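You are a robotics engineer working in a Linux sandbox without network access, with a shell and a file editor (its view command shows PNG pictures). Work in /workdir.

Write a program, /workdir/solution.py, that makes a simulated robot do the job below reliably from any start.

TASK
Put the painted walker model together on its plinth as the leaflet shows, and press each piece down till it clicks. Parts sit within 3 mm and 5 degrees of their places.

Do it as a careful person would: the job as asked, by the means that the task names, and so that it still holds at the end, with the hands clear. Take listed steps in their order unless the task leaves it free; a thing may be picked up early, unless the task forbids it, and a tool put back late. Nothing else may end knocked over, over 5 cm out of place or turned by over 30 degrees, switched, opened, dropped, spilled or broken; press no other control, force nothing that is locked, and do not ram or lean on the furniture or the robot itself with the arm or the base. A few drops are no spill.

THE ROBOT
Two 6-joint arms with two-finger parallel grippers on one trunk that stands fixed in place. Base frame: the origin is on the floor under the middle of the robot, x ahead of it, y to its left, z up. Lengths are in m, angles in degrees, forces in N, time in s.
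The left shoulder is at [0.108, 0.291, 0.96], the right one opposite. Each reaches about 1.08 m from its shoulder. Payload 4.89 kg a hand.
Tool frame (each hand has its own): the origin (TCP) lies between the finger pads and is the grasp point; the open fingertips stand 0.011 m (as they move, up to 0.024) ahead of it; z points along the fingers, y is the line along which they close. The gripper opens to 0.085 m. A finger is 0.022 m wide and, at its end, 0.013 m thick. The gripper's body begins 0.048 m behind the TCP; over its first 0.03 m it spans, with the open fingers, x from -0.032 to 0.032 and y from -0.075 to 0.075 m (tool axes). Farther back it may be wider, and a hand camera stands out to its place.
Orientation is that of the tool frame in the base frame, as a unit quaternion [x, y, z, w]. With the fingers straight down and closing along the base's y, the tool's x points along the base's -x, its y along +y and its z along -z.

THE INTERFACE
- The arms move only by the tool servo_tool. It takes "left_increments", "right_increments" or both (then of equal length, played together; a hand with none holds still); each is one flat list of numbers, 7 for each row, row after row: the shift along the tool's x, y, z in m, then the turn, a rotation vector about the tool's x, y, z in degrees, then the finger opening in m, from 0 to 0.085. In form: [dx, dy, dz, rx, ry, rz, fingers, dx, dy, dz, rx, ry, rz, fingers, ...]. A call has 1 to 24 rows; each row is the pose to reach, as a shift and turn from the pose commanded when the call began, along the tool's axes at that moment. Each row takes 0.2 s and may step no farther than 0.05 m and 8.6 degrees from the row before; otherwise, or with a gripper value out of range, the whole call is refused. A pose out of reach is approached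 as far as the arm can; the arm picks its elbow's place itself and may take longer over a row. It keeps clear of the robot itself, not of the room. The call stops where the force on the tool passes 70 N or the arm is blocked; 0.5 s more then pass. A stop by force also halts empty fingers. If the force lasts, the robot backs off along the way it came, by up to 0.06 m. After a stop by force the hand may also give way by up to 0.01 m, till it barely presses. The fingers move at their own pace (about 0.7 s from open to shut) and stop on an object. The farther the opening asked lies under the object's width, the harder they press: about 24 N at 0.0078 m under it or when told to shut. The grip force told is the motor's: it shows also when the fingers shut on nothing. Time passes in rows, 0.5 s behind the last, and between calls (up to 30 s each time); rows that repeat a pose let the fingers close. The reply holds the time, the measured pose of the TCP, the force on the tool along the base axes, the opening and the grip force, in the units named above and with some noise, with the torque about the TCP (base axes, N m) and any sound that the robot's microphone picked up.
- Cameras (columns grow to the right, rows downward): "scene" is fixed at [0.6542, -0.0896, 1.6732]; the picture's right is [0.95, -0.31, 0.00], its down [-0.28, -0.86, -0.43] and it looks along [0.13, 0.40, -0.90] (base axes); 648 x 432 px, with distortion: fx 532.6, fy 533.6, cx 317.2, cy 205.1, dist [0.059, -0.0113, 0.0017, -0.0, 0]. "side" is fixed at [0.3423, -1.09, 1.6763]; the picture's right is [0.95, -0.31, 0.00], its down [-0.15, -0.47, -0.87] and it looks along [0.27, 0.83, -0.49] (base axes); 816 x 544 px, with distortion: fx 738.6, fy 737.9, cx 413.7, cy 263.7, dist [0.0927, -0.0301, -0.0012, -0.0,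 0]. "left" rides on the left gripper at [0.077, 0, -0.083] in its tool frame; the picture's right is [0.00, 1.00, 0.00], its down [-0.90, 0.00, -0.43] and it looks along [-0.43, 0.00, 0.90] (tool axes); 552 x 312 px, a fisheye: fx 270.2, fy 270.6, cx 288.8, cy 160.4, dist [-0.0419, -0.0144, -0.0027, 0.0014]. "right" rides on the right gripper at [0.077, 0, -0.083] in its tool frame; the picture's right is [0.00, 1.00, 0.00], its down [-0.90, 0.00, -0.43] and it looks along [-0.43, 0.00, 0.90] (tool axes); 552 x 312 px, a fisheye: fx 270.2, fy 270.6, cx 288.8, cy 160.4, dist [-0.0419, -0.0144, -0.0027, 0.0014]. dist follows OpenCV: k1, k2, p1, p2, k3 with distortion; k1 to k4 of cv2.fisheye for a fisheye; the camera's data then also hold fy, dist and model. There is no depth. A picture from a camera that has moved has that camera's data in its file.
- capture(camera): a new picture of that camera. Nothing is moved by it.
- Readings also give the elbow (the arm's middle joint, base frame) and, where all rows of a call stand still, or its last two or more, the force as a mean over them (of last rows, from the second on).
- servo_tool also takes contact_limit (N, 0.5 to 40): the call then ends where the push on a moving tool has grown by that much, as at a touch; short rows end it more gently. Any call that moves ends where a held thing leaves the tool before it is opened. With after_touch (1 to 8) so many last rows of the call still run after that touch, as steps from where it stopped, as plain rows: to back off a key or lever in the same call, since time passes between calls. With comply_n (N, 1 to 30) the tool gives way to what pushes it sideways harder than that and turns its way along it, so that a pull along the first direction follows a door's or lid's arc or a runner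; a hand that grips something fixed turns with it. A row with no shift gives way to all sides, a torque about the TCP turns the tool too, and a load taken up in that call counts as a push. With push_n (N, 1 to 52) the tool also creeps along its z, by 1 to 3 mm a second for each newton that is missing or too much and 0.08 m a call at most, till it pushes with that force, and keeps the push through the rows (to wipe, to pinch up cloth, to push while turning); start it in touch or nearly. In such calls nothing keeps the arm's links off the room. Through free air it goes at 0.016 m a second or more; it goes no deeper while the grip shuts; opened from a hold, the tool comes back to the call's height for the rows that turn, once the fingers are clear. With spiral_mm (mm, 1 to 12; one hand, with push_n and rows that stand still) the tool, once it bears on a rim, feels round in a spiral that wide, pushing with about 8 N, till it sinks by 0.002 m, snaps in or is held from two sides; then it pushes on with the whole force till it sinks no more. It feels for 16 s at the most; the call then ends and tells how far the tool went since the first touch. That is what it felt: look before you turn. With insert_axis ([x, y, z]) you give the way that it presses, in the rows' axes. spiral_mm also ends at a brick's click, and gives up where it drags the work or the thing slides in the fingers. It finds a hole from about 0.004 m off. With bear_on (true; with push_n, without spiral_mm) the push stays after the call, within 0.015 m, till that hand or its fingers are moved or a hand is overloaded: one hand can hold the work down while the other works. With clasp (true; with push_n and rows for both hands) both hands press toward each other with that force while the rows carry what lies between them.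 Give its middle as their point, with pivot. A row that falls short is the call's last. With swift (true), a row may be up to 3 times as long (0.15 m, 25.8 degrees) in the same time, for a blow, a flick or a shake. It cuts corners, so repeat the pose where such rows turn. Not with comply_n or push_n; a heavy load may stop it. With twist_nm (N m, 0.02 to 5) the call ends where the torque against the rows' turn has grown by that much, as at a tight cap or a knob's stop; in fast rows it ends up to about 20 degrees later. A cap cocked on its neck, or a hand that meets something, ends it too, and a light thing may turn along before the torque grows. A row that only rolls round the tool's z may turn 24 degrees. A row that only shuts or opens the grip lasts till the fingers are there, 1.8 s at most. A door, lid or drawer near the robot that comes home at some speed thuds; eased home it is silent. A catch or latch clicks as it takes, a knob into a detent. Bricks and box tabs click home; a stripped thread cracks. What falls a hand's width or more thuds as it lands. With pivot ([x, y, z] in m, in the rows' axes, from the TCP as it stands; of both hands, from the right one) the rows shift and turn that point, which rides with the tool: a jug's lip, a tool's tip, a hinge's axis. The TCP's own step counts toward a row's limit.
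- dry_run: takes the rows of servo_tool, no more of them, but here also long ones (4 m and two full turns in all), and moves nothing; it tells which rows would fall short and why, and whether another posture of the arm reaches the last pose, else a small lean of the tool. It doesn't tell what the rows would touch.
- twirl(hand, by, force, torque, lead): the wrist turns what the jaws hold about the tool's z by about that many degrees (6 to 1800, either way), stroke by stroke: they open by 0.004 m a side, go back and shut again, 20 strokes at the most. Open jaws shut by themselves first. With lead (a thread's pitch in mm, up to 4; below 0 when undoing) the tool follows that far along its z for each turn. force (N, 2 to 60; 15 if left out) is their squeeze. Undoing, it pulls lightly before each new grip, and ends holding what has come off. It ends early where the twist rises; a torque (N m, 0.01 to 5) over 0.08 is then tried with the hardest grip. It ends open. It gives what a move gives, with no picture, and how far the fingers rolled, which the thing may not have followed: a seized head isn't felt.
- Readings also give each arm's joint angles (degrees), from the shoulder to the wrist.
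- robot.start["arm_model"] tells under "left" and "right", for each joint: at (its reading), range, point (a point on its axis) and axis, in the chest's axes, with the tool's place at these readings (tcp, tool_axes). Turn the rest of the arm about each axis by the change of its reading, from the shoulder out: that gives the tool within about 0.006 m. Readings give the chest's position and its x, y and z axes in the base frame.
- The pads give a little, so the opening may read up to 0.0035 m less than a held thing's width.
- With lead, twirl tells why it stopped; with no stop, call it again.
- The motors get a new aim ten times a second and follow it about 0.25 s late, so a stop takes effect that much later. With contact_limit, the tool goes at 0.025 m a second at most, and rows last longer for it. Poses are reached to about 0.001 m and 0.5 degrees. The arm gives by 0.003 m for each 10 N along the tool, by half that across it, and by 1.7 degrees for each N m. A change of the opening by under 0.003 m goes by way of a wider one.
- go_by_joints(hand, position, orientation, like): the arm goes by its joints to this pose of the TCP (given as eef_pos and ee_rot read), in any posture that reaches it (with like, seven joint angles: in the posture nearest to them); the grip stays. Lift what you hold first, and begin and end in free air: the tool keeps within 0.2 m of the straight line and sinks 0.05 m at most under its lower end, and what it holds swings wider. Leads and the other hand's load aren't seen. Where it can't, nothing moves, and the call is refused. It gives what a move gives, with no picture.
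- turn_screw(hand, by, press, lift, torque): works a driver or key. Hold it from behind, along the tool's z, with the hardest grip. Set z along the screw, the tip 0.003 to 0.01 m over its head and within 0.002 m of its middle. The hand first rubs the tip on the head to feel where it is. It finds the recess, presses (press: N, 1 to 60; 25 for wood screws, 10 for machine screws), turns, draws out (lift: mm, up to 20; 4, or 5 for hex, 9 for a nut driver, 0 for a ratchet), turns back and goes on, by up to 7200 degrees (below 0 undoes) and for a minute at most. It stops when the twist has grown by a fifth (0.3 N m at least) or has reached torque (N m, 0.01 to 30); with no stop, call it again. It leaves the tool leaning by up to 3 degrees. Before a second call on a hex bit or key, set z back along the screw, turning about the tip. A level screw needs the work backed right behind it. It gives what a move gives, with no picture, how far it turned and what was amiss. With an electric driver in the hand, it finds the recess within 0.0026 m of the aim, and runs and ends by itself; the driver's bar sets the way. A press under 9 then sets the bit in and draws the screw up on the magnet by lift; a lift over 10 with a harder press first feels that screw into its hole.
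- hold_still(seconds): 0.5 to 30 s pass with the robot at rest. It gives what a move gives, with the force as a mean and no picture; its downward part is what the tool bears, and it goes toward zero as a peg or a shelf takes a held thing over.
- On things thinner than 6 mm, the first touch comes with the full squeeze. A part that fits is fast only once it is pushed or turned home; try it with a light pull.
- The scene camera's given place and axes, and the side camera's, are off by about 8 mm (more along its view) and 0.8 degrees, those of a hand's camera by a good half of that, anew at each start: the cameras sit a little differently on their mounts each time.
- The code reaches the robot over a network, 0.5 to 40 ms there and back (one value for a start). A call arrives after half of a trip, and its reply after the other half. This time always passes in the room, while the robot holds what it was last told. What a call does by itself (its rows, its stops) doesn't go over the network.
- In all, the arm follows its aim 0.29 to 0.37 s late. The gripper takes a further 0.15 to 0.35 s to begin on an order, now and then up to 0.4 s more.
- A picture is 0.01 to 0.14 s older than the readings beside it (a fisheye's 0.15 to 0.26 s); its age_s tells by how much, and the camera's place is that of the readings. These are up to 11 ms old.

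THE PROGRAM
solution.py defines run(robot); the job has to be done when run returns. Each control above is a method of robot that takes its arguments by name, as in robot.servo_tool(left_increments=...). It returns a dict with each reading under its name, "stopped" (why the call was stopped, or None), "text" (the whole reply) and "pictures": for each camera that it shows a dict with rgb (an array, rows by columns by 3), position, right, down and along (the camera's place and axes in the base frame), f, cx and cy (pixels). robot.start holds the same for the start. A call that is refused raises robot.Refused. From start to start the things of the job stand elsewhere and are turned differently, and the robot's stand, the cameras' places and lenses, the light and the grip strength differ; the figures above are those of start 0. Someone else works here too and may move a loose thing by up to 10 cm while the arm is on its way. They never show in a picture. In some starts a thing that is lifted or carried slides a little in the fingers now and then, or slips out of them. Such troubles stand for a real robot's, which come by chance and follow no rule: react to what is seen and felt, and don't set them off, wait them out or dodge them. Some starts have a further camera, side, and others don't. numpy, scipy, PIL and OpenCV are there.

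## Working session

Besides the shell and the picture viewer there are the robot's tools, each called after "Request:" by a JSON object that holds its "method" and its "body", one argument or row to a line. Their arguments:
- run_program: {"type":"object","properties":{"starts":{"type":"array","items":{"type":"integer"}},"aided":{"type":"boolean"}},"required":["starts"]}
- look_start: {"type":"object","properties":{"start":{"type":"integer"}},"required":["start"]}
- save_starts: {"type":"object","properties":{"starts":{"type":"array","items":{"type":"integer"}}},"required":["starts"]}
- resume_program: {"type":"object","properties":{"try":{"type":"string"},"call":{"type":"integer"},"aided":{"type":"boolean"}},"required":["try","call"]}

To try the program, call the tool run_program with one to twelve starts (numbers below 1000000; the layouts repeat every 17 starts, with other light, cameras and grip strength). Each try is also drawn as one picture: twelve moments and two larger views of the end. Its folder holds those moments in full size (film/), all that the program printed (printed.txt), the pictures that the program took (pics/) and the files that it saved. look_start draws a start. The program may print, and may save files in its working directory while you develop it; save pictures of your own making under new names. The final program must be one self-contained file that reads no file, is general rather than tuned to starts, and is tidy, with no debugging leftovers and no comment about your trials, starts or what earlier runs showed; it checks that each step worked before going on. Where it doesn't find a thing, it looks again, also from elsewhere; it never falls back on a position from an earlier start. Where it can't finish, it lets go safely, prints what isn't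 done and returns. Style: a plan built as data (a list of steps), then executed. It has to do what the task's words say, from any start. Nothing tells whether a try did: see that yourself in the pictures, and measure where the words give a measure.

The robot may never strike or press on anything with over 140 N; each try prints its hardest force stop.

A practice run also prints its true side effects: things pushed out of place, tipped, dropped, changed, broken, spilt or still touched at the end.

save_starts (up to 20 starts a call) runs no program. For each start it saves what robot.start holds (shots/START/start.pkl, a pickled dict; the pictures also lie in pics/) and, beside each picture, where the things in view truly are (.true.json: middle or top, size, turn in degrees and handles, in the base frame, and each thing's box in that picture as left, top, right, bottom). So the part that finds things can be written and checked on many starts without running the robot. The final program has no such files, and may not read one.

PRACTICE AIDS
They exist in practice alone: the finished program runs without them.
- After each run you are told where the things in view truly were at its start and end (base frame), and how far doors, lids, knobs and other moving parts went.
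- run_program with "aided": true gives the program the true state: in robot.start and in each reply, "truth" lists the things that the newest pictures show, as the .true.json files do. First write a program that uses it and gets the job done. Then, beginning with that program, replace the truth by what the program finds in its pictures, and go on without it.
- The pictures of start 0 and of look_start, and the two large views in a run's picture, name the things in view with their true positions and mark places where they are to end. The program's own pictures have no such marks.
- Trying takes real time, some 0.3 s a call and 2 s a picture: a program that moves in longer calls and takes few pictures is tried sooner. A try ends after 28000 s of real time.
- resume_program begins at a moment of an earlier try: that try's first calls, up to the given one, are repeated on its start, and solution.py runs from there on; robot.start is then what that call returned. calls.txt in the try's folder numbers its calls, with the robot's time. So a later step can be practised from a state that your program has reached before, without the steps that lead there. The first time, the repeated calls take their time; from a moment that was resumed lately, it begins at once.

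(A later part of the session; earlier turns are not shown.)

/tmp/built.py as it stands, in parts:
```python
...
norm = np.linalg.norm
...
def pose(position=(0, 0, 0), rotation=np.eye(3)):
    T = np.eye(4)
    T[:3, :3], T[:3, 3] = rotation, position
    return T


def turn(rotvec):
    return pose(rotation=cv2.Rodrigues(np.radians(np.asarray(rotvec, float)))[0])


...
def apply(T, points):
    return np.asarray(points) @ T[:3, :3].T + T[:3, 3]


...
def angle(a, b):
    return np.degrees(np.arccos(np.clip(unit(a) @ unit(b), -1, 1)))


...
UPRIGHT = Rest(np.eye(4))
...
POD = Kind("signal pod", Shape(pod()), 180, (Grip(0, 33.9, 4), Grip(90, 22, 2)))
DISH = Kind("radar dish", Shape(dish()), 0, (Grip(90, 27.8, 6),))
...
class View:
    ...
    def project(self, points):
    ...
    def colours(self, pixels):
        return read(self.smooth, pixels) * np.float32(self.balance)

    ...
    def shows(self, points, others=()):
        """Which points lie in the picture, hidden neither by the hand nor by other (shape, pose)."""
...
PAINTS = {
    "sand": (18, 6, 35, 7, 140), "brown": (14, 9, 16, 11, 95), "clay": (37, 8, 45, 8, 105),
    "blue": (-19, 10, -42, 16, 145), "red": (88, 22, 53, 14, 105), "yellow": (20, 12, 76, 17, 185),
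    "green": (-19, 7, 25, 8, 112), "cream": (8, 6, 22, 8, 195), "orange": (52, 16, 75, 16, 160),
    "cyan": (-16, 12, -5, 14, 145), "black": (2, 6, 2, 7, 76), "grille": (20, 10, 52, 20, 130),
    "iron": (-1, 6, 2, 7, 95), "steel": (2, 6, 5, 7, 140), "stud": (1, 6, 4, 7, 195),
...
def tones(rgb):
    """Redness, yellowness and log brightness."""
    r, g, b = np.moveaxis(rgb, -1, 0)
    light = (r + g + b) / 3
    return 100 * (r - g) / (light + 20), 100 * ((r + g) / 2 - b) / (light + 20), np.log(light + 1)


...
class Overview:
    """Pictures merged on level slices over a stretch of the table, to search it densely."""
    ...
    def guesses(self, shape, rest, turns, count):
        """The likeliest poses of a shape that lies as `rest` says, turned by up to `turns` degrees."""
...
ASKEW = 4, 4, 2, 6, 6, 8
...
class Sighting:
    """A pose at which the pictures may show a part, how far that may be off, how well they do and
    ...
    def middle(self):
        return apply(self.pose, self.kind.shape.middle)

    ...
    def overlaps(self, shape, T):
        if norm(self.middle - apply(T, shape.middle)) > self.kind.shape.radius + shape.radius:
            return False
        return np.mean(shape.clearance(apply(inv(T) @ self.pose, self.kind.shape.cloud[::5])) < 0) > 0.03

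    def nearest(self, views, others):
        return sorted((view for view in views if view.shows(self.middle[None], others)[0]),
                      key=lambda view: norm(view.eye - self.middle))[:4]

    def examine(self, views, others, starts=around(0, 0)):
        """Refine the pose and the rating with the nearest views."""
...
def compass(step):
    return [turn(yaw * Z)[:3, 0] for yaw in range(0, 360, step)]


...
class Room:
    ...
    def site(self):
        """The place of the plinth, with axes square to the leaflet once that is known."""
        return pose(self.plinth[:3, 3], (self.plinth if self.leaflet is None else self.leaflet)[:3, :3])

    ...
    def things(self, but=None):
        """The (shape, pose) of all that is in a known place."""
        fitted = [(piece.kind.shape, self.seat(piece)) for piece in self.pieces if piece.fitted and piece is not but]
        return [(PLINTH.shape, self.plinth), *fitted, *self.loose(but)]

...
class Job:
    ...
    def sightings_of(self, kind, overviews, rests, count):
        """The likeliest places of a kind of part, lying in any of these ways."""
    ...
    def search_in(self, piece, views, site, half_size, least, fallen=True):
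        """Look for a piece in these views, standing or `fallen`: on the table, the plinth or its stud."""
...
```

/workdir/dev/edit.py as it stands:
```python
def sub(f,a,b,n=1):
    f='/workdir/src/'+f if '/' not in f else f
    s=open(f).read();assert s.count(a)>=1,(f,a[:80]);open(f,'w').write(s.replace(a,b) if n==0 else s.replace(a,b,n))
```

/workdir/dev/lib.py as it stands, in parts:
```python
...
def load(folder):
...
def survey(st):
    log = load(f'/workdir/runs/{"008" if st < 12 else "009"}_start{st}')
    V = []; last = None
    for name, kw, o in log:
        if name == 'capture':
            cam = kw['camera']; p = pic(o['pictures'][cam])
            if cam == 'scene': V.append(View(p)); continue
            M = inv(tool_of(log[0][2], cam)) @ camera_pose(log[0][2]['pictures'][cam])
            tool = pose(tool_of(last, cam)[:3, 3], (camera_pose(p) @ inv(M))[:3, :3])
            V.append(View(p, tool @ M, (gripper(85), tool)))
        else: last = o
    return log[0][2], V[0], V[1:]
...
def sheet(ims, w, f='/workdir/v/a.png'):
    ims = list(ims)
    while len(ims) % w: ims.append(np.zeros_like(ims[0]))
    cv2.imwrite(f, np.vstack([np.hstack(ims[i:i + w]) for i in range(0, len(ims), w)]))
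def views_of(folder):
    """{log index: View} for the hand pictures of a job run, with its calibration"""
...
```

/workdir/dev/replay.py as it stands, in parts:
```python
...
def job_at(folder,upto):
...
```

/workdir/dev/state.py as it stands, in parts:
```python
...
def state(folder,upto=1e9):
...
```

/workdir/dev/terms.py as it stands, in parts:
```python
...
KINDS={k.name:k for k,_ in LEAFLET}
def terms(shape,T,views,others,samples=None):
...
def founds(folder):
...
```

Request:
{"method": "run_program", "body": {
  "starts": [4,7,12,13,5,9],
  "aided": true
}}

```text
start 4: the program ran to its end; ended at 1296 s after 426 calls; force stops 0; side effects: none; picture: runs/028_start4/film.png
truly, at the start (base frame, m): walker plinth middle [0.799, 0.179, 0.763], turned -83.0 degrees; red leg middle [1.05, 0.266, 0.772], turned 152.0 degrees; yellow leg middle [0.945, -0.03, 0.772], turned 33.0 degrees; hip block middle [0.811, 0.366, 0.752], turned -41.0 degrees; green torso middle [0.937, 0.172, 0.762], turned 19.0 degrees; cream cockpit middle [0.753, 0.444, 0.756], turned 0.0 degrees; black engine middle [0.798, 0.041, 0.756], turned -168.0 degrees; copper exhaust pipe middle [0.864, 0.067, 0.759], turned -27.0 degrees; copper exhaust pipe middle [1.072, 0.218, 0.759], turned -33.0 degrees; drill arm middle [0.93, 0.314, 0.769], turned 141.0 degrees; red shoulder dome middle [0.943, 0.44, 0.748], turned 171.0 degrees; claw arm middle [0.928, 0.064, 0.769], turned -175.0 degrees; yellow shoulder dome middle [0.823, -0.022, 0.748], turned -133.0 degrees; white signal pod middle [0.766, -0.009, 0.751], turned -21.0 degrees; radar dish middle [0.742, 0.307, 0.75], turned -91.0 degrees; round battlement middle [0.778, -0.09, 0.749], turned -90.0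 degrees
truly, at the end (base frame, m): walker plinth middle [0.799, 0.179, 0.763], turned -83.0 degrees; red leg middle [1.05, 0.266, 0.772], turned 152.0 degrees; yellow leg middle [0.945, -0.03, 0.772], turned 33.0 degrees; hip block middle [0.891, 0.347, 0.752], turned -41.0 degrees; green torso middle [0.937, 0.172, 0.762], turned 19.0 degrees; cream cockpit middle [0.884, 0.402, 0.756], turned 30.0 degrees; black engine middle [0.809, 0.04, 0.756], turned -60.0 degrees; copper exhaust pipe middle [0.864, 0.067, 0.759], turned -27.0 degrees; copper exhaust pipe middle [1.072, 0.218, 0.759], turned -33.0 degrees; drill arm middle [0.93, 0.314, 0.769], turned 141.0 degrees; red shoulder dome middle [0.89, 0.254, 0.748], turned 175.0 degrees; claw arm middle [0.927, 0.064, 0.769], turned -175.0 degrees; yellow shoulder dome middle [0.945, 0.375, 0.748], turned 174.0 degrees; white signal pod middle [0.766, -0.009, 0.751], turned -21.0 degrees; radar dish middle [0.782, 0.308, 0.75], turned -153.0 degrees; cork holder middle [0.4, 0.675, 0.868], turned 0.0 degrees
cockpit r 1045 tilt 93 OK 2 moves; calls 45 116
radar dish r 1076 tilt 178 OK 6 moves; calls 127 290
engine r 1012 tilt 91 OK 1 moves; calls 301 335
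red dome r 1047 tilt 0 OK 1 moves; calls 347 380
yellow dome r 1036 tilt 0 OK 1 moves; calls 391 426

start 7: the program ran to its end; ended at 1150 s after 385 calls; force stops 0; side effects: none; picture: runs/028_start7/film.png
truly, at the start (base frame, m): walker plinth middle [0.812, 0.175, 0.763], turned -90.0 degrees; red leg middle [0.894, 0.434, 0.772], turned -172.0 degrees; yellow leg middle [1.053, -0.021, 0.772], turned -85.0 degrees; hip block middle [0.808, 0.311, 0.752], turned 93.0 degrees; green torso middle [1.007, 0.173, 0.762], turned -18.0 degrees; cream cockpit middle [0.942, 0.384, 0.756], turned -137.0 degrees; black engine middle [0.757, 0.046, 0.756], turned 128.0 degrees; copper exhaust pipe middle [0.794, -0.042, 0.759], turned -102.0 degrees; copper exhaust pipe middle [0.862, -0.055, 0.759], turned 12.0 degrees; drill arm middle [0.948, 0.273, 0.769], turned -3.0 degrees; red shoulder dome middle [0.823, 0.038, 0.748], turned 0.0 degrees; claw arm middle [0.997, 0.046, 0.769], turned -27.0 degrees; yellow shoulder dome middle [0.878, -0.01, 0.748], turned -93.0 degrees; white signal pod middle [0.744, -0.023, 0.751], turned -152.0 degrees; radar dish middle [0.786, 0.39, 0.75], turned -177.0 degrees; red thumb nut middle [0.472, 0.675, 0.824], turned 0.0 degrees
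truly, at the end (base frame, m): walker plinth middle [0.812, 0.175, 0.763], turned -90.0 degrees; red leg middle [0.894, 0.434, 0.772], turned -172.0 degrees; yellow leg middle [1.053, -0.021, 0.772], turned -85.0 degrees; hip block middle [0.808, 0.311, 0.752], turned 93.0 degrees; green torso middle [1.007, 0.173, 0.762], turned -18.0 degrees; cream cockpit middle [0.877, 0.335, 0.756], turned -90.0 degrees; black engine middle [0.925, 0.196, 0.756], turned 180.0 degrees; copper exhaust pipe middle [0.794, -0.042, 0.759], turned -102.0 degrees; copper exhaust pipe middle [0.862, -0.055, 0.759], turned 12.0 degrees; drill arm middle [0.948, 0.27, 0.769], turned -3.0 degrees; red shoulder dome middle [0.847, 0.05, 0.748], turned -56.0 degrees; claw arm middle [0.997, 0.046, 0.769], turned -27.0 degrees; yellow shoulder dome middle [0.878, -0.01, 0.748], turned -93.0 degrees; white signal pod middle [1.088, 0.455, 0.75], turned -114.0 degrees; radar dish middle [0.995, 0.44, 0.75], turned 75.0 degrees; cork holder middle [0.4, 0.675, 0.868], turned 0.0 degrees
cockpit r 992 tilt 0 OK 1 moves; calls 56 89
signal pod the signal pod was not found 101 180
engine r 962 tilt 91 OK 1 moves; calls 193 222
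radar dish the radar dish was not found 234 339
red dome r 989 tilt 0 OK 1 moves; calls 350 385

start 12: the program ran to its end; ended at 765 s after 281 calls; force stops 0; side effects: none; picture: runs/028_start12/film.png
truly, at the start (base frame, m): walker plinth middle [0.794, 0.177, 0.763], turned -88.0 degrees; red leg middle [0.884, 0.483, 0.772], turned 99.0 degrees; yellow leg middle [1.044, 0.033, 0.772], turned 31.0 degrees; hip block middle [0.808, 0.367, 0.752], turned -179.0 degrees; green torso middle [0.933, 0.179, 0.762], turned -90.0 degrees; cream cockpit middle [0.903, 0.107, 0.756], turned 13.0 degrees; black engine middle [0.762, 0.058, 0.756], turned -15.0 degrees; copper exhaust pipe middle [0.956, 0.273, 0.759], turned 58.0 degrees; copper exhaust pipe middle [0.802, 0.01, 0.759], turned 16.0 degrees; drill arm middle [1.023, 0.19, 0.769], turned -178.0 degrees; red shoulder dome middle [0.763, 0.32, 0.748], turned -75.0 degrees; claw arm middle [0.881, 0.006, 0.769], turned 27.0 degrees; yellow shoulder dome middle [0.743, -0.03, 0.748], turned 55.0 degrees; white signal pod middle [0.984, -0.011, 0.751], turned -15.0 degrees; radar dish middle [0.913, 0.346, 0.75], turned -143.0 degrees; red thumb nut middle [0.472, 0.675, 0.824], turned 0.0 degrees
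truly, at the end (base frame, m): walker plinth middle [0.794, 0.177, 0.763], turned -88.0 degrees; red leg middle [0.9, 0.266, 0.772], turned -151.0 degrees; yellow leg middle [1.044, 0.033, 0.772], turned 31.0 degrees; hip block middle [0.835, 0.384, 0.752], turned 180.0 degrees; green torso middle [0.933, 0.179, 0.762], turned -90.0 degrees; cream cockpit middle [0.854, 0.31, 0.756], turned 151.0 degrees; black engine middle [0.762, 0.058, 0.756], turned -15.0 degrees; copper exhaust pipe middle [0.808, 0.293, 0.759], turned -67.0 degrees; copper exhaust pipe middle [0.802, 0.01, 0.759], turned 16.0 degrees; drill arm middle [0.876, 0.446, 0.769], turned -180.0 degrees; red shoulder dome middle [0.892, 0.086, 0.748], turned -179.0 degrees; claw arm middle [0.881, 0.006, 0.769], turned 27.0 degrees; yellow shoulder dome middle [0.743, -0.03, 0.748], turned 55.0 degrees; white signal pod middle [0.984, -0.011, 0.751], turned -15.0 degrees; radar dish middle [0.913, 0.346, 0.75], turned -143.0 degrees; red thumb nut middle [0.472, 0.675, 0.824], turned 0.0 degrees
hip block r 984 tilt 0 OK 1 moves; calls 53 86
cockpit r 969 tilt 85 OK 1 moves; calls 97 131
red leg r 984 tilt 98 OK 1 moves; calls 142 173
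exhaust pipe r 1025 tilt 89 OK 2 moves; calls 188 236
red dome r 1032 tilt 0 OK 1 moves; calls 248 281

start 13: the program ran to its end; ended at 992 s after 327 calls; force stops 0; side effects: none; picture: runs/028_start13/film.png
truly, at the start (base frame, m): walker plinth middle [0.769, -0.309, 0.763], turned -135.0 degrees; red leg middle [0.999, -0.157, 0.772], turned -131.0 degrees; yellow leg middle [0.783, -0.554, 0.772], turned 63.0 degrees; hip block middle [0.943, -0.122, 0.752], turned 62.0 degrees; green torso middle [0.904, -0.36, 0.762], turned 112.0 degrees; cream cockpit middle [1.077, -0.261, 0.756], turned 39.0 degrees; black engine middle [0.619, -0.354, 0.756], turned 37.0 degrees; copper exhaust pipe middle [0.796, -0.493, 0.759], turned -125.0 degrees; copper exhaust pipe middle [0.723, -0.536, 0.759], turned 154.0 degrees; drill arm middle [0.976, -0.273, 0.769], turned 76.0 degrees; red shoulder dome middle [0.866, -0.249, 0.748], turned 108.0 degrees; claw arm middle [0.889, -0.509, 0.769], turned 81.0 degrees; yellow shoulder dome middle [0.837, -0.428, 0.748], turned -47.0 degrees; white signal pod middle [0.669, -0.42, 0.751], turned 138.0 degrees; radar dish middle [0.848, -0.181, 0.75], turned 28.0 degrees; round battlement middle [0.557, -0.472, 0.749], turned -135.0 degrees
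truly, at the end (base frame, m): walker plinth middle [0.769, -0.309, 0.763], turned -135.0 degrees; red leg middle [0.999, -0.157, 0.772], turned -131.0 degrees; yellow leg middle [0.783, -0.554, 0.772], turned 63.0 degrees; hip block middle [0.943, -0.122, 0.752], turned 62.0 degrees; green torso middle [0.731, -0.465, 0.762], turned 180.0 degrees; cream cockpit middle [1.077, -0.261, 0.756], turned 39.0 degrees; black engine middle [0.903, -0.195, 0.756], turned 0.0 degrees; copper exhaust pipe middle [0.796, -0.493, 0.759], turned -125.0 degrees; copper exhaust pipe middle [0.89, -0.368, 0.759], turned -141.0 degrees; drill arm middle [0.961, -0.44, 0.769], turned -121.0 degrees; red shoulder dome middle [0.893, -0.248, 0.748], turned 70.0 degrees; claw arm middle [0.888, -0.51, 0.769], turned 79.0 degrees; yellow shoulder dome middle [0.837, -0.428, 0.748], turned -47.0 degrees; white signal pod middle [0.669, -0.42, 0.751], turned 138.0 degrees; radar dish middle [0.848, -0.181, 0.75], turned 28.0 degrees; portcullis middle [0.545, -0.565, 0.767], turned -135.0 degrees
torso r 985 tilt 0 OK 1 moves; calls 45 72
red dome r 1005 tilt 0 OK 1 moves; calls 83 116
exhaust pipe r 990 tilt 90 OK 1 moves; calls 128 161
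drill arm r 994 tilt 93 OK 2 moves; calls 173 229
engine r 992 tilt 91 OK 2 moves; calls 242 327

start 5: the program ran to its end; ended at 912 s after 296 calls; force stops 0; side effects: none; picture: runs/028_start5/film.png
truly, at the start (base frame, m): walker plinth middle [0.762, 0.275, 0.763], turned -90.0 degrees; red leg middle [0.946, 0.363, 0.772], turned 65.0 degrees; yellow leg middle [0.795, 0.136, 0.772], turned 15.0 degrees; hip block middle [0.735, 0.403, 0.752], turned -44.0 degrees; green torso middle [0.849, 0.421, 0.762], turned -32.0 degrees; cream cockpit middle [0.99, 0.491, 0.756], turned 103.0 degrees; black engine middle [1.016, 0.199, 0.756], turned -119.0 degrees; copper exhaust pipe middle [0.882, 0.139, 0.759], turned 4.0 degrees; copper exhaust pipe middle [0.682, 0.391, 0.759], turned -168.0 degrees; drill arm middle [0.727, 0.487, 0.769], turned 7.0 degrees; red shoulder dome middle [1.024, 0.413, 0.748], turned 107.0 degrees; claw arm middle [0.903, 0.246, 0.769], turned 115.0 degrees; yellow shoulder dome middle [0.879, 0.056, 0.748], turned -88.0 degrees; white signal pod middle [0.731, 0.091, 0.751], turned -150.0 degrees; radar dish middle [0.795, 0.558, 0.75], turned -83.0 degrees; round battlement middle [0.728, 0.01, 0.749], turned -90.0 degrees
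truly, at the end (base frame, m): walker plinth middle [0.762, 0.275, 0.763], turned -90.0 degrees; red leg middle [0.946, 0.363, 0.772], turned 65.0 degrees; yellow leg middle [0.801, 0.133, 0.772], turned 180.0 degrees; hip block middle [0.984, 0.128, 0.752], turned -33.0 degrees; green torso middle [0.849, 0.421, 0.762], turned -32.0 degrees; cream cockpit middle [0.806, 0.527, 0.756], turned 0.0 degrees; black engine middle [1.016, 0.199, 0.756], turned -119.0 degrees; copper exhaust pipe middle [0.882, 0.139, 0.759], turned 4.0 degrees; copper exhaust pipe middle [0.682, 0.391, 0.759], turned -168.0 degrees; drill arm middle [0.896, 0.528, 0.769], turned 119.0 degrees; red shoulder dome middle [1.024, 0.413, 0.748], turned 107.0 degrees; claw arm middle [0.903, 0.246, 0.769], turned 115.0 degrees; yellow shoulder dome middle [0.879, 0.056, 0.748], turned -88.0 degrees; white signal pod middle [0.731, 0.091, 0.751], turned -150.0 degrees; radar dish middle [0.886, 0.317, 0.75], turned 100.0 degrees
drill arm r 987 tilt 93 OK 1 moves; calls 53 95
yellow leg r 989 tilt 99 OK 1 moves; calls 107 137
radar dish r 966 tilt 67 OK 1 moves; calls 148 182
cockpit r 997 tilt 89 OK 2 moves; calls 194 264
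hip block r 969 tilt 0 OK 0 moves; calls 277 295

start 9: the program ran to its end; ended at 728 s after 236 calls; force stops 0; side effects: none; picture: runs/028_start9/film.png
truly, at the start (base frame, m): walker plinth middle [0.746, 0.276, 0.763], turned -93.0 degrees; red leg middle [0.727, 0.425, 0.772], turned -69.0 degrees; yellow leg middle [0.681, 0.158, 0.772], turned -59.0 degrees; hip block middle [0.846, 0.424, 0.752], turned -40.0 degrees; green torso middle [1.0, 0.17, 0.762], turned 161.0 degrees; cream cockpit middle [0.93, 0.281, 0.756], turned 46.0 degrees; black engine middle [0.874, 0.274, 0.756], turned -113.0 degrees; copper exhaust pipe middle [1.032, 0.294, 0.759], turned 51.0 degrees; copper exhaust pipe middle [0.69, 0.097, 0.759], turned -42.0 degrees; drill arm middle [0.814, 0.14, 0.769], turned -73.0 degrees; red shoulder dome middle [0.973, 0.484, 0.748], turned 61.0 degrees; claw arm middle [0.878, 0.34, 0.769], turned -91.0 degrees; yellow shoulder dome middle [0.81, 0.071, 0.748], turned 40.0 degrees; white signal pod middle [0.894, 0.103, 0.751], turned 31.0 degrees; radar dish middle [0.802, 0.502, 0.75], turned -158.0 degrees; round battlement middle [0.728, 0.01, 0.749], turned -90.0 degrees
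truly, at the end (base frame, m): walker plinth middle [0.746, 0.276, 0.763], turned -93.0 degrees; red leg middle [0.727, 0.424, 0.772], turned -69.0 degrees; yellow leg middle [0.681, 0.158, 0.772], turned -59.0 degrees; hip block middle [0.885, 0.502, 0.752], turned -22.0 degrees; green torso middle [0.984, 0.413, 0.762], turned -149.0 degrees; cream cockpit middle [0.877, 0.414, 0.756], turned -179.0 degrees; black engine middle [0.938, 0.536, 0.756], turned -127.0 degrees; copper exhaust pipe middle [1.032, 0.294, 0.759], turned 51.0 degrees; copper exhaust pipe middle [0.882, 0.189, 0.759], turned 152.0 degrees; drill arm middle [0.814, 0.14, 0.769], turned -73.0 degrees; red shoulder dome middle [0.973, 0.484, 0.748], turned 61.0 degrees; claw arm middle [0.878, 0.34, 0.769], turned -91.0 degrees; yellow shoulder dome middle [0.81, 0.071, 0.748], turned 40.0 degrees; white signal pod middle [0.979, 0.246, 0.751], turned 108.0 degrees; radar dish middle [0.802, 0.502, 0.75], turned -158.0 degrees; cork holder middle [0.35, 0.775, 0.868], turned 0.0 degrees
torso r 924 tilt 0 OK 0 moves; calls 51 62
cockpit r 921 tilt 91 OK 1 moves; calls 79 131
exhaust pipe r 930 tilt 90 OK 1 moves; calls 143 177
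signal pod r 935 tilt 0 OK 0 moves; calls 188 208
engine r 885 tilt 0 OK 0 moves; calls 218 236
```

```bash
cd /workdir/dev; export OMP_NUM_THREADS=1 OPENBLAS_NUM_THREADS=1; timeout 100 python3 ev.py 028_start7 found,dropped,plan,calibrated,leaflet,neighbour,missed,pregrasp,closed,slipped,setdown 90 345 | cut -c1-170; cat > crop_at.py <<'EOF'
"""crop_at.py RUN x y z lo hi [more x y z lo hi]: crops of the pictures round a point"""
from lib import *
log,E,get=views_of('/workdir/runs/'+sys.argv[1]);A=np.array(sys.argv[2:],float).reshape(-1,5);ims=[]
for *P,lo,hi in A:
    for k,(n,kw,o) in enumerate(log):
        if n=='capture' and lo<=k<=hi and kw['camera'] in('left','right'):
            v=get(k)
            if not v.shows(np.array([P]))[0]: continue
            u=v.project(np.array(P));im=cv2.resize(cv2.getRectSubPix(v.rgb[...,::-1].copy(),(80,80),tuple(map(float,u))),None,fx=2,fy=2,interpolation=cv2.INTER_CUBIC)
            cv2.putText(im,str(k),(2,14),0,.5,(0,255,0),1);ims.append(im)
sheet(ims,10)
EOF
timeout 100 python3 crop_at.py 028_start7 1088 455 750 100 180 995 440 750 234 340
```

```text
91 pregrasp signal pod [-0.2 0.1 0.0 |0.0 -0.0 0.7] r 0.63/0.63 cost 6.2 open 52 lean 0 left
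93 closed w 33.9/33.9 [0.2 0.6 0.4 |-0.2 -0.1 0.2] F(0.6 1.1 0.7)
100 dropped tool=(1006.5 444.3 786.0)
113 neighbour red leg [0.2 -0.1 -0.0 |0.0 -0.0 -0.3] r 0.48/0.49
120 found signal pod 0.33 at (1094.3 452.1 759.2) tilt 143 ['0.33@0', '0.15@80', '0.13@80']
147 found signal pod 0.11 at (738.1 225.2 741.1) tilt 0 ['0.14@33', '0.12@33', '0.12@33']
179 found signal pod 0.10 at (738.2 153.2 741.1) tilt 0 ['0.12@26', '0.11@73', '0.10@0']
179 plan name=engine fitting=False tilt=0.0 left=60.0 at=(757.1 45.7 741.1) to=(1006.5 434.5 786.0) cost=0.0
182 pregrasp engine [-0.3 0.2 0.0 |0.0 -0.0 0.2] r 0.78/0.75 cost 5.6 open 60 lean 12 left
185 closed w 42.0/42.0 [-0.1 -0.9 -0.3 |-0.1 -0.0 -0.1] F(-0.6 -0.1 -0.5)
192 dropped tool=(1006.5 434.5 786.6)
205 neighbour red leg [-0.0 0.1 -0.0 |0.0 -0.0 0.1] r 0.47/0.49
205 found engine 0.58 at (1022.5 418.5 751.0) tilt 91 ['0.57@0', '0.57@0', '0.52@0']
205 plan name=engine fitting=False tilt=91.3 left=0.0 at=(1022.5 418.5 751.0) to=(922.1 199.7 741.1) cost=6.0
209 pregrasp engine [-0.2 0.0 0.2 |0.0 -0.3 0.0] r 0.58/0.58 cost 6.0 open 59 lean 43 left
211 closed w 41.9/41.0 [0.3 -0.7 -1.0 |-0.1 -0.1 -0.2] F(0.4 0.2 0.4)
217 setdown tool=(922.5 217.6 775.0) leave=(921.8 218.0 770.4) force=(-0.4 -0.7 0.8)
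221 plan name=radar dish fitting=False tilt=0.0 left=60.0 at=(786.4 390.1 741.1) to=(1016.5 434.5 786.0) cost=0.0
224 pregrasp radar dish [-0.2 -0.2 0.0 |0.0 0.0 0.0] r 0.66/0.58 cost 0.0 open 46 lean 0 left
226 closed w 27.3/27.8 [-0.3 -0.4 -0.1 |-0.0 0.2 -0.4] F(0.9 0.3 -0.3)
233 dropped tool=(1016.5 434.5 786.0)
246 neighbour red leg [-0.0 -0.0 -0.0 |-0.0 -0.0 -0.2] r 0.49/0.49
261 found radar dish 0.01 at (1102.9 376.1 741.1) tilt 0 ['0.06@138', '0.04@137', '0.04@166']
301 found radar dish 0.03 at (992.9 -96.0 741.1) tilt 0 ['0.05@444', '0.03@0', '0.03@248']
338 found radar dish 0.06 at (994.7 -261.3 741.1) tilt 0 ['0.06@8', '0.06@0', '0.06@3']
338 plan name=red dome fitting=False tilt=0.0 left=60.0 at=(823.4 38.6 741.1) to=(1006.5 434.5 786.0) cost=0.0
340 pregrasp red dome [0.0 -0.4 -0.0 |0.0 0.0 2.0] r 0.77/0.78 cost 0.0 open 46 lean 0 left
342 closed w 27.7/27.5 [0.8 -0.3 -0.6 |-0.2 0.1 0.1] F(-0.3 0.1 -0.5)
```

View /workdir/v/a.png

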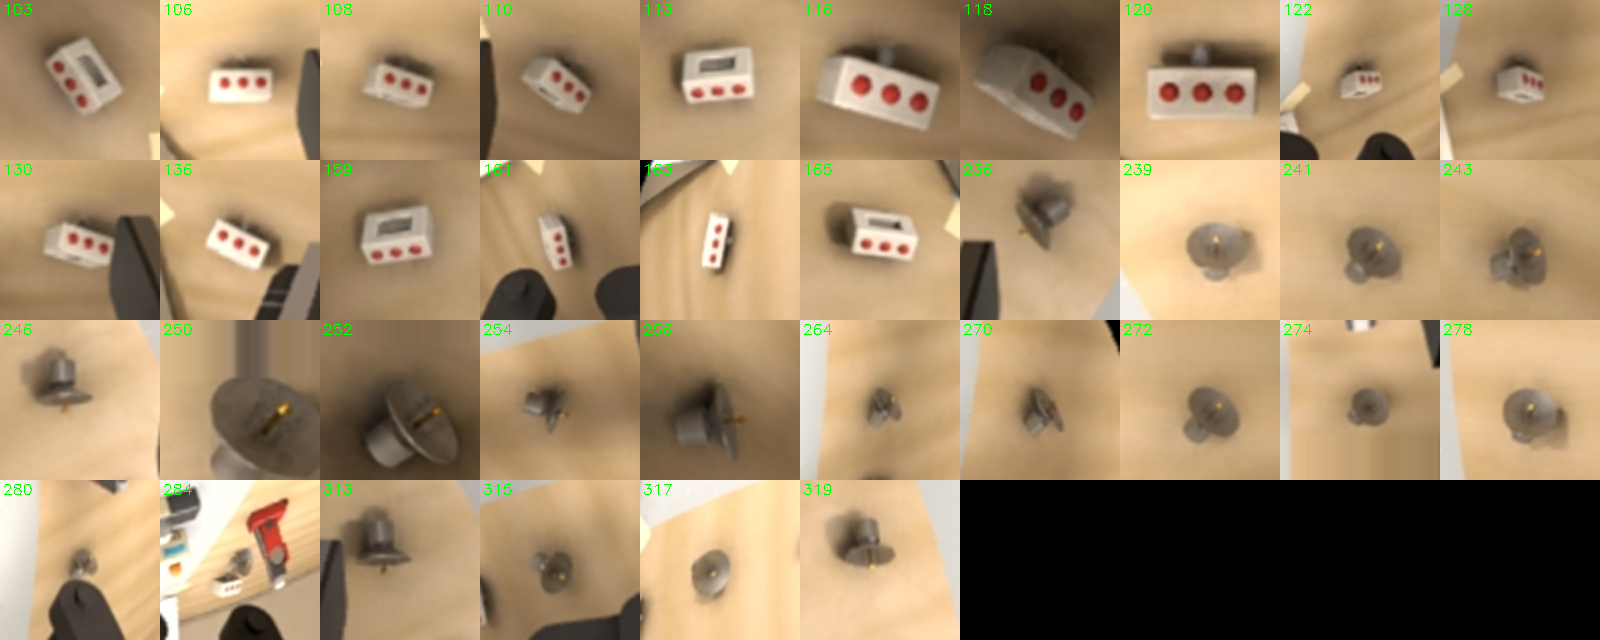

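```bash
cd /workdir/dev; export OMP_NUM_THREADS=1 OPENBLAS_NUM_THREADS=1; cat > t_wood.py <<'EOF'
from terms import *
log,E,get=views_of('/workdir/runs/028_start7');ims=[];out=[]
print([d['balance'] for w,i,d in E if w=='calibrated'])
for k,P,lo,hi in((POD,(1088,455,741),100,121),(DISH,(995,440,741),234,261)):
    V=[get(i) for i,(n,kw,o) in enumerate(log) if n=='capture' and lo<=i<=hi];c=[]
    for rest in k.falls:
        for yaw in range(0,360,20):
            s=Sighting(k,pose(P)@turn(yaw*Z)@rest.pose,ASKEW).examine(V,[]);c.append((terms(k.shape,s.pose,s.nearest(V,[]),[])[0],s))
    s=max(c,key=lambda x:x[0])[1];out.append(s.pose);print(k.name,'tilt %.0f'%angle(s.pose[:3,2],Z),s.middle,'rating %.2f'%s.rating,[round(angle(r.pose[:3,2],Z)) for r in k.falls])
    for v in V:
        if not v.shows(s.middle[None])[0]: continue
        S={};e,col,per=terms(k.shape,s.pose,[v],[],S)
        print('  d %.0f edge %.2f col %.2f'%(norm(v.eye-s.middle),e,col),' '.join('%s %.2f (%.0f %.0f %.0f up%.1f)'%(p,per[p],*np.median(x[0][:,:2],0),np.exp(np.median(x[0][:,2])),np.median(x[0][:,3])) for p,x in S.items()))
    ov=Overview(V[:5],pose(P),(150,150));g=sorted(((sc,T) for r in k.falls for sc,T in ov.guesses(k.shape,r,360,6)),key=lambda g:-g[0])
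    print('  guesses',[(round(float(sc),3),round(norm(apply(T,k.shape.middle)-s.middle)),round(angle(T[:3,2],s.pose[:3,2]))) for sc,T in g[:8]])
pickle.dump(out,open('wood.pkl','wb'))
EOF
timeout 400 python3 t_wood.py
```

```text
[array([0.78, 0.8 , 0.81])]Traceback (most recent call last):
  File "/workdir/dev/t_wood.py", line 8, in <module>
    s=Sighting(k,pose(P)@turn(yaw*Z)@rest.pose,ASKEW).examine(V,[]);c.append((terms(k.shape,s.pose,s.nearest(V,[]),[])[0],s))
                                                                              ~~~~~^^^^^^^^^^^^^^^^^^^^^^^^^^^^^^^^^^^
  File "/workdir/dev/terms.py", line 10, in terms
    r=(read(view.streaks,pixels[None])[0]*np.c_[v*v-u*u,-2*u*v]).sum(1);edges+=sharp*np.array([weights@r,weights.sum()])
       ~~~~^^^^^^^^^^^^^^^^^^^^^^^^^^^
  File "/tmp/built.py", line 519, in read
    return cv2.remap(image, pixels.astype(np.float32), None, interpolation)
           ~~~~~~~~~^^^^^^^^^^^^^^^^^^^^^^^^^^^^^^^^^^^^^^^^^^^^^^^^^^^^^^^
cv2.error: OpenCV(4.12.0) :-1: error: (-5:Bad argument) in function 'remap'
> Overload resolution failed:
>  - src is not a numpy array, neither a scalar
>  - Expected Ptr<cv::UMat> for argument 'src'
```

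```bash
cd /workdir/dev; export OMP_NUM_THREADS=1 OPENBLAS_NUM_THREADS=1; sed -i 's/read(view.streaks,pixels\[None\])\[0\]/view.streaks(pixels)/' terms.py; timeout 400 python3 t_wood.py
```

```text
[array([0.78, 0.8 , 0.81])]
signal pod tilt 142 [1087.95  454.86  750.15] rating 0.33 [67, 139, 90, 118, 152, 180, 90]
  d 272 edge 0.81 col 0.16 white 0.06 (6 12 126 up0.8) pink 0.53 (49 36 69 up0.6)
  d 307 edge 0.73 col 0.35 white 0.34 (5 11 183 up0.6) stud 0.04 (10 17 76 up0.4) pink 0.70 (46 33 103 up0.6)
  d 312 edge 0.69 col 0.15 white 0.05 (8 14 132 up0.6) stud 0.01 (9 17 56 up0.5) pink 0.70 (41 32 85 up0.6)
  d 309 edge 0.74 col 0.12 white 0.03 (9 15 113 up0.6) stud 0.00 (12 22 44 up0.3) pink 0.67 (40 31 78 up0.6)
  d 272 edge 0.86 col 0.25 white 0.15 (5 10 153 up0.8) pink 0.58 (55 36 98 up0.6)
  d 176 edge 0.83 col 0.20 white 0.13 (7 11 145 up0.6) stud 0.07 (8 12 69 up0.5) pink 0.35 (67 43 78 up0.6)
  d 176 edge 0.62 col 0.06 white 0.01 (9 17 73 up0.6) stud 0.00 (9 21 26 up0.4) pink 0.05 (60 40 39 up0.6)
  d 176 edge 0.83 col 0.13 white 0.06 (7 13 141 up0.6) stud 0.06 (9 15 71 up0.5) pink 0.18 (83 52 65 up0.6)
  guesses [(0.172, 126, 38), (0.146, 124, 39), (0.145, 128, 66), (0.139, 170, 38), (0.139, 81, 38), (0.136, 147, 86), (0.136, 151, 38), (0.136, 108, 66)]
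radar dish tilt 159 [994.59 439.98 754.81] rating 0.02 [69, 158, 180]
  d 267 edge 0.02 col 0.06 steel 0.02 (13 24 97 up0.9) iron 0.00 (13 24 126 up0.9)
  d 246 edge 0.18 col 0.09 steel 0.07 (14 25 141 up0.7) iron 0.00 (13 23 102 up0.9)
  d 246 edge 0.31 col 0.06 steel 0.02 (14 28 119 up0.7) iron 0.01 (12 21 73 up0.9)
  d 249 edge 0.35 col 0.06 steel 0.02 (16 29 98 up0.7) iron 0.00 (12 21 69 up0.9)
  d 268 edge 0.09 col 0.08 steel 0.05 (13 25 112 up0.9) iron 0.00 (13 25 141 up0.9)
  d 114 edge 0.33 col 0.07 steel 0.03 (14 27 112 up0.8) iron 0.01 (12 21 66 up0.9)
  d 154 edge 0.07 col 0.06 steel 0.02 (14 24 59 up0.7) iron 0.01 (12 22 53 up0.9)
  d 313 edge 0.09 col 0.07 steel 0.04 (15 26 61 up0.7) iron 0.00 (18 33 82 up0.2)
  d 191 edge 0.08 col 0.06 steel 0.01 (13 23 57 up0.8) iron 0.00 (18 32 72 up0.3)
  guesses [(0.232, 139, 5), (0.156, 141, 21), (0.153, 134, 2), (0.152, 140, 34), (0.15, 141, 43), (0.149, 141, 21), (0.146, 141, 20), (0.145, 145, 16)]
```

```bash
cd /workdir/dev; export OMP_NUM_THREADS=1 OPENBLAS_NUM_THREADS=1; cat > t_bounce.py <<'EOF'
from terms import *
out=[]
def add(run_,k,T,V,others,first):
    s=Sighting(k,T);vs=s.nearest(V,others)
    if not vs: return
    S={};e,c,per=terms(k.shape,T,vs,others,S)
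    ring=np.r_[s.middle[:2],741]+np.array(compass(20))*(k.shape.radius+12)
    g=np.concatenate([np.array(tones(v.colours(v.project(ring)[None])[0])).T[v.shows(ring)] for v in vs])
    out.append((run_,k.name,angle(T[:3,2],Z),e,c,np.median(g,0),{p:np.vstack(x).astype(np.float16) for p,x in S.items()},first))
for f in sum((sorted(glob.glob('/workdir/runs/'+a+'*')) for a in sys.argv[2:]),[]):
    try: L=list(founds(f))
    except Exception as e: print(f,repr(e));continue
    th=[(KINDS[d['name']].shape,d['pose']) for i,first,d,V in L if first]
    for i,first,d,V in L:
        if d['rating']>.33: add(f[14:],KINDS[d['name']],d['pose'],V,[t for t in th if t[1] is not d['pose']] if first else [],first)
pickle.dump(out,open(sys.argv[1],'wb'))
EOF
(timeout 500 python3 t_bounce.py /tmp/b1.pkl 028 016 018 &) ; timeout 500 python3 t_bounce.py /tmp/b2.pkl 025 022; sleep 20; cat > t_bounce2.py <<'EOF'
from lib import *
D=pickle.load(open('/tmp/b1.pkl','rb'))+pickle.load(open('/tmp/b2.pkl','rb'))
G=np.array([d[5] for d in D]);wood=G[:,1]>22;mat=G[:,1]<10
print(len(D),'wood',wood.sum(),np.median(G[wood],0),'mat',mat.sum(),np.median(G[mat],0),'fallen on wood',sum(w and d[2]>10 for w,d in zip(wood,D)))
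for p in PAINTS:
    s='%-7s%s'%(p,PAINTS[p][:4:2])
    for lo,hi in((-1,.3),(.3,.85),(.85,2)):
        s+=' |'
        for sel in(mat,wood):
            x=[d[6][p].astype(float) for d,w in zip(D,sel) if w and p in d[6]];x=[y[(y[:,3]>lo)&(y[:,3]<=hi)] for y in x];x=[np.median(y,0) for y in x if len(y)>8]
            s+=' (%3.0f %3.0f %3.0f)n%-3d'%(*np.median(x,0)[:2],np.exp(np.median(x,0)[2]),len(x)) if x else ' '*18
    if 'n' in s[12:]: print(s)
for d,w in zip(D,wood):
    if w and d[2]>10: print(d[0],d[1],'tilt %.0f edge %.2f col %.2f'%d[2:5])
EOF
python3 t_bounce2.py
```

```text
/workdir/runs/016_start0 IndexError('pop from empty list')
/workdir/runs/016_start1 IndexError('pop from empty list')
/workdir/runs/016_start11 IndexError('pop from empty list')
/workdir/runs/016_start13 IndexError('pop from empty list')
/workdir/runs/016_start2 IndexError('pop from empty list')
/workdir/runs/016_start5 IndexError('pop from empty list')
/workdir/runs/016_start58 IndexError('pop from empty list')
/workdir/runs/016_start8 IndexError('pop from empty list')
/workdir/runs/018_start75 IndexError('list index out of range')
404 wood 58 [14.43 27.29  4.94] mat 332 [-1.27  0.41  5.18] fallen on wood 4
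red    (88, 53) | ( 69  45  64)n54  ( 72  51  58)n17  | ( 98  58  79)n23  ( 95  58  65)n7   | ( 92  55  95)n39  ( 86  50  84)n16 
yellow (20, 76) | ( 22  69  99)n62  ( 20  73 117)n2   | ( 24  83 141)n24                    | ( 19  68 148)n47  ( 17  68 154)n1  
green  (-19, 25) | (-17  26  60)n73  (-12  31  53)n10  |                                     | (-20  25 103)n73  (-15  24  87)n10 
cream  (8, 22) | (  7  22  98)n39  ( 12  28  98)n22  |                                     | (  7  19 154)n38  ( 10  24 155)n22 
orange (52, 75) | ( 37  64  97)n18  ( 39  63  94)n15  | ( 58  78 119)n19  ( 63  81 110)n15  | ( 48  75 120)n3   ( 58  81 118)n2  
cyan   (-16, -5) | (-13  -5 108)n6   (-13  -0  82)n9   |                                     | (-49 -39 156)n1   (-26 -14 131)n2  
black  (2, 2) | (  2   5  45)n31  ( 11  22  40)n2   |                                     | (  2   2  74)n31  (  2   3  68)n2  
grille (20, 52) | ( 22  57  73)n30  ( 28  61  64)n2   |                                     | ( 14  37  71)n19  ( 13  36 114)n1  
iron   (-1, 2) | ( -1   3  62)n157 (  8  18  51)n32  | (  2   4 106)n2                     | (  1   2  87)n97  (  2   5  77)n19 
steel  (2, 5) | (  2   5  97)n101 (  5  15  79)n22  | (  1   5 103)n55  (  5  14  90)n14  | (  1   3 131)n114 (  4   7 106)n30 
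stud   (1, 4) | (  2   5 101)n176 (  3   7  92)n28  | (  1   4 150)n166 (  3   7 128)n27  | (  1   3 180)n131 (  3   6 159)n21 
copper (42, 46) | ( 45  48  82)n53  ( 49  51  59)n1   | ( 34  38 109)n53  ( 49  52  64)n1   | ( 32  35 115)n53  ( 49  52  80)n1  
white  (0, 1) | (  3   8 120)n23  (  8  16  75)n1   |                   (  7  12 142)n1   | (  1   2 229)n23                   
brass  (19, 55) | ( 14  44  71)n34  ( 29  63  71)n10  |                                     | ( 11  28 106)n7   ( 19  41  74)n3  
soot   (35, 35) | ( 52  55  42)n3                     |                                     | ( 39  39  53)n50  ( 31  28  36)n1  
pink   (42, 27) | ( 43  28  77)n23                    | ( 26  19 103)n19  ( 66  43  67)n1   | ( 30  21 112)n23                   
028_start12 cockpit tilt 85 edge 0.63 col 0.38
028_start12 red leg tilt 98 edge 0.57 col 0.41
028_start5 cockpit tilt 92 edge 0.65 col 0.65
028_start7 signal pod tilt 143 edge 0.77 col 0.14
```

```bash
cd /workdir/dev; export OMP_NUM_THREADS=1 OPENBLAS_NUM_THREADS=1; sed -i 's/for rest in k.falls:$/for rest in k.falls[:1 if k is DISH else 9]:/; s/(DISH,(995,440,741)/(DISH,(997,441,741)/; s/\.examine(V,\[\]);c/.examine(V,[],around(4) if k is DISH else around(0,0));c/' t_wood.py; timeout 400 python3 t_wood.py | tail -11
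```

```text
  d 270 edge 0.28 col 0.12 iron 0.09 (9 16 80 up0.8) steel 0.03 (13 22 71 up0.4) brass 0.59 (21 40 95 up0.7)
  d 253 edge 0.60 col 0.12 iron 0.02 (10 18 117 up0.9) steel 0.09 (12 20 102 up0.4) brass 0.12 (11 22 133 up0.6)
  d 254 edge 0.63 col 0.10 iron 0.02 (10 18 93 up0.8) steel 0.05 (12 20 77 up0.4) brass 0.31 (14 29 101 up0.6)
  d 258 edge 0.34 col 0.10 iron 0.06 (9 16 88 up0.5) steel 0.03 (12 21 72 up0.4) brass 0.39 (20 37 72 up0.7)
  d 271 edge 0.35 col 0.17 iron 0.13 (9 15 88 up0.8) steel 0.07 (12 21 87 up0.3) brass 0.61 (22 38 100 up0.7)
  d 122 edge 0.45 col 0.10 iron 0.07 (8 14 96 up0.8) steel 0.03 (12 21 64 up0.4) brass 0.34 (11 18 65 up0.4)
  d 164 edge 0.43 col 0.09 iron 0.10 (8 14 68 up0.5) steel 0.02 (13 22 53 up0.4) brass 0.06 (13 23 55 up0.7)
  d 321 edge 0.23 col 0.13 iron 0.09 (9 17 71 up0.5) steel 0.04 (12 21 59 up0.3) brass 0.59 (20 38 74 up0.4)
  d 199 edge 0.31 col 0.12 iron 0.10 (8 14 59 up0.5) steel 0.03 (12 20 55 up0.3) brass 0.43 (19 35 68 up0.4)
  d 144 edge 0.47 col 0.08 iron 0.07 (8 15 118 up0.8) steel 0.01 (13 23 88 up0.4)
  guesses [(0.226, 146, 132), (0.157, 151, 112), (0.153, 151, 112), (0.153, 150, 112), (0.149, 147, 134), (0.149, 151, 112), (0.148, 152, 91), (0.146, 137, 134)]
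```

```bash
cd /workdir/dev; export OMP_NUM_THREADS=1 OPENBLAS_NUM_THREADS=1; cat > t_glow.py <<'EOF'
"""t_glow.py SIDE TOP mode runs...: true and best false ratings of recorded searches under a glow allowance"""
from replay import *
from terms import founds,KINDS,terms
import built
SIDE,TOP=map(float,sys.argv[1:3]);mode=sys.argv[3]
def lk(tone,paint,up):
    red,rs,yellow,ys,light=PAINTS[paint]
    a,b=tone[0]-red,tone[1]-yellow;glow=np.clip(.4*a+.8*b,0,np.float32(SIDE-(SIDE-TOP)*up*up))
    shade=np.abs(tone[2]-np.log(light*(.55+.45*up),dtype=np.float32))
    return np.exp(-.5*(((a-glow/2)/rs)**2+((b-glow)/ys)**2+(np.maximum(shade-.15,0)/.3)**2))
if SIDE>=0: built.likeness=lk
def same(s,T): return norm(s.middle-apply(T,s.kind.shape.middle))<6 and angle(s.pose[:3,2],T[:3,2])<25
def judge(tag,kind,S,truths,others):
    good=[max([s.rating for s in S if same(s,T)],default=0) for T in truths]
    bad=[s for s in S if not any(same(s,T) for T in truths) and not any(s.overlaps(*o) for o in others)]
    here=[s for s in bad if any(s.overlaps(kind.shape,T) for T in truths)];far=[s for s in bad if s not in here]
    R.append((tag,kind.name,round(angle(truths[0][:3,2],Z)),min(good),max([s.rating for s in here],default=0),max([s.rating for s in far],default=0)))
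R=[];W=pickle.load(open('wood.pkl','rb'))
for f in sum((sorted(glob.glob('/workdir/runs/'+a+'*')) for a in sys.argv[4:]),[]):
    run_=f[14:];L=list(founds(f));first=[x for x in L if x[1]]
    if mode=='survey':
        i,_,_,V=first[0];job,_,_=job_at(run_,i-1);room=job.room;job.kinds_seen=set()
        ov=Overview(V[:13],room.site@pose(100*Y),(430,280));found=[(KINDS[d['name']],d['pose']) for _,_,d,_ in first if d['rating']>.37]
        for kind in dict.fromkeys(k for k,_ in found):
            S=job.sightings_of(kind,[ov],[UPRIGHT],12)
            for s in S:
                if s.rating>.15 and any(norm(v.eye-s.middle)<230 for v in V[13:]): s.examine(V,room.things())
            judge(run_,kind,S,[T for k,T in found if k is kind],[(k.shape,T) for k,T in found if k is not kind])
        continue
    for i,isfirst,d,V in L:
        T=d['pose'] if d['rating']>.36 else {120:W[0],261:W[1]}.get(i) if run_=='028_start7' else None
        if isfirst or T is None or len(V)>11: continue
        job,cur,_=job_at(run_,i-1);kind=KINDS[d['name']]
        if cur.kind is not kind: continue
        cur.pose=None;job.search_in(cur,V[:5],pose((*(T[:2,3]+(13,-7)),job.room.level)),(150,150),9);cur.pose=None
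        for s in job.last[:8]: s.examine(V,job.room.things())
        judge('%s/%d'%(run_,i),kind,job.last,[T],[])
pickle.dump(R,open('glow_%s_%s_%s.pkl'%(mode,*sys.argv[1:3]),'wb'))
EOF
(timeout 575 python3 t_glow.py 0 0 search 028 025 022 > /tmp/g0.txt 2>&1 &) ; timeout 575 python3 t_glow.py 18 6 search 028 025 022; cat /tmp/g0.txt; ls glow*
```

```text
ls: cannot access 'glow*': No such file or directory
```

```bash
cd /workdir/dev; export OMP_NUM_THREADS=1 OPENBLAS_NUM_THREADS=1; (python3 t_glow.py 0 0 search 028 025 022; python3 t_glow.py 0 0 survey 025 022) > /tmp/g0.txt 2>&1 & sleep 3; cd /workdir/dev; (python3 t_glow.py 18 6 search 028 025 022; python3 t_glow.py 18 6 survey 025 022) > /tmp/g1.txt 2>&1; wait; cat /tmp/g0.txt /tmp/g1.txt; ls glow*
```

```text
Still running in the background as job /tmp/bash_jobs.1000/2000dfe2e38f (pid 18898).
```

```bash
tail -8 /tmp/g0.txt /tmp/g1.txt 2>&1 | cut -c1-200; tail -n 12 /tmp/g0.txt | cut -c1-200; cat /tmp/bash_jobs.1000/2000dfe2e38f/stderr | tail -n 5
```

```text
tail: option used in invalid context -- 8
                  ~~~~~^^^^^^^^^^^^^
  File "/workdir/dev/state.py", line 13, in state
    if w=='found' and not planned: next(p for p in room.pieces if p.kind.name==d['name'] and p.pose is None).pose=d['pose']
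                                   ~~~~^^^^^^^^^^^^^^^^^^^^^^^^^^^^^^^^^^^^^^^^^^^^^^^^^^^^^^^^^^^^^^^^^^^^^
StopIteration
Traceback (most recent call last):
  File "/workdir/dev/t_glow.py", line 22, in <module>
    i,_,_,V=first[0];job,_,_=job_at(run_,i-1);room=job.room;job.kinds_seen=set()
                             ~~~~~~^^^^^^^^^^
  File "/workdir/dev/replay.py", line 15, in job_at
    p=next(p for p in first.pieces if p.kind.name==d['name'] and p.pose is None);p.pose=d['pose']
StopIteration
ls: cannot access 'glow*': No such file or directory
```

```bash
cd /workdir/dev; export OMP_NUM_THREADS=1 OPENBLAS_NUM_THREADS=1; python3 - <<'EOF'
from edit import sub
sub('/workdir/dev/state.py',"next(p for p in room.pieces if p.kind.name==d['name'] and p.pose is None).pose","min((p for p in room.pieces if p.kind.name==d['name']),key=lambda p:p.pose is not None).pose")
sub('/workdir/dev/replay.py',"p=next(p for p in first.pieces if p.kind.name==d['name'] and p.pose is None)","p=min((p for p in first.pieces if p.kind.name==d['name']),key=lambda p:p.pose is not None)")
sub('/workdir/dev/t_glow.py',"if cur.kind is not kind: continue","if cur is None or cur.kind is not kind: continue")
sub('/workdir/dev/t_glow.py',"default=0)))\nR=[]","default=0)))\n    pickle.dump(R,open('glow_%s_%s_%s.pkl'%(mode,*sys.argv[1:3]),'wb'))\nR=[]")
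EOF
(python3 t_glow.py 0 0 search 028 025 022; python3 t_glow.py 0 0 survey 025 022) > /tmp/g0.txt 2>&1 & sleep 3; cd /workdir/dev; (python3 t_glow.py 18 6 search 028 025 022; python3 t_glow.py 18 6 survey 025 022) > /tmp/g1.txt 2>&1; wait; cat /tmp/g0.txt /tmp/g1.txt; ls glow*
```

```text
Still running in the background as job /tmp/bash_jobs.1000/ab273f81113b (pid 19014).
```

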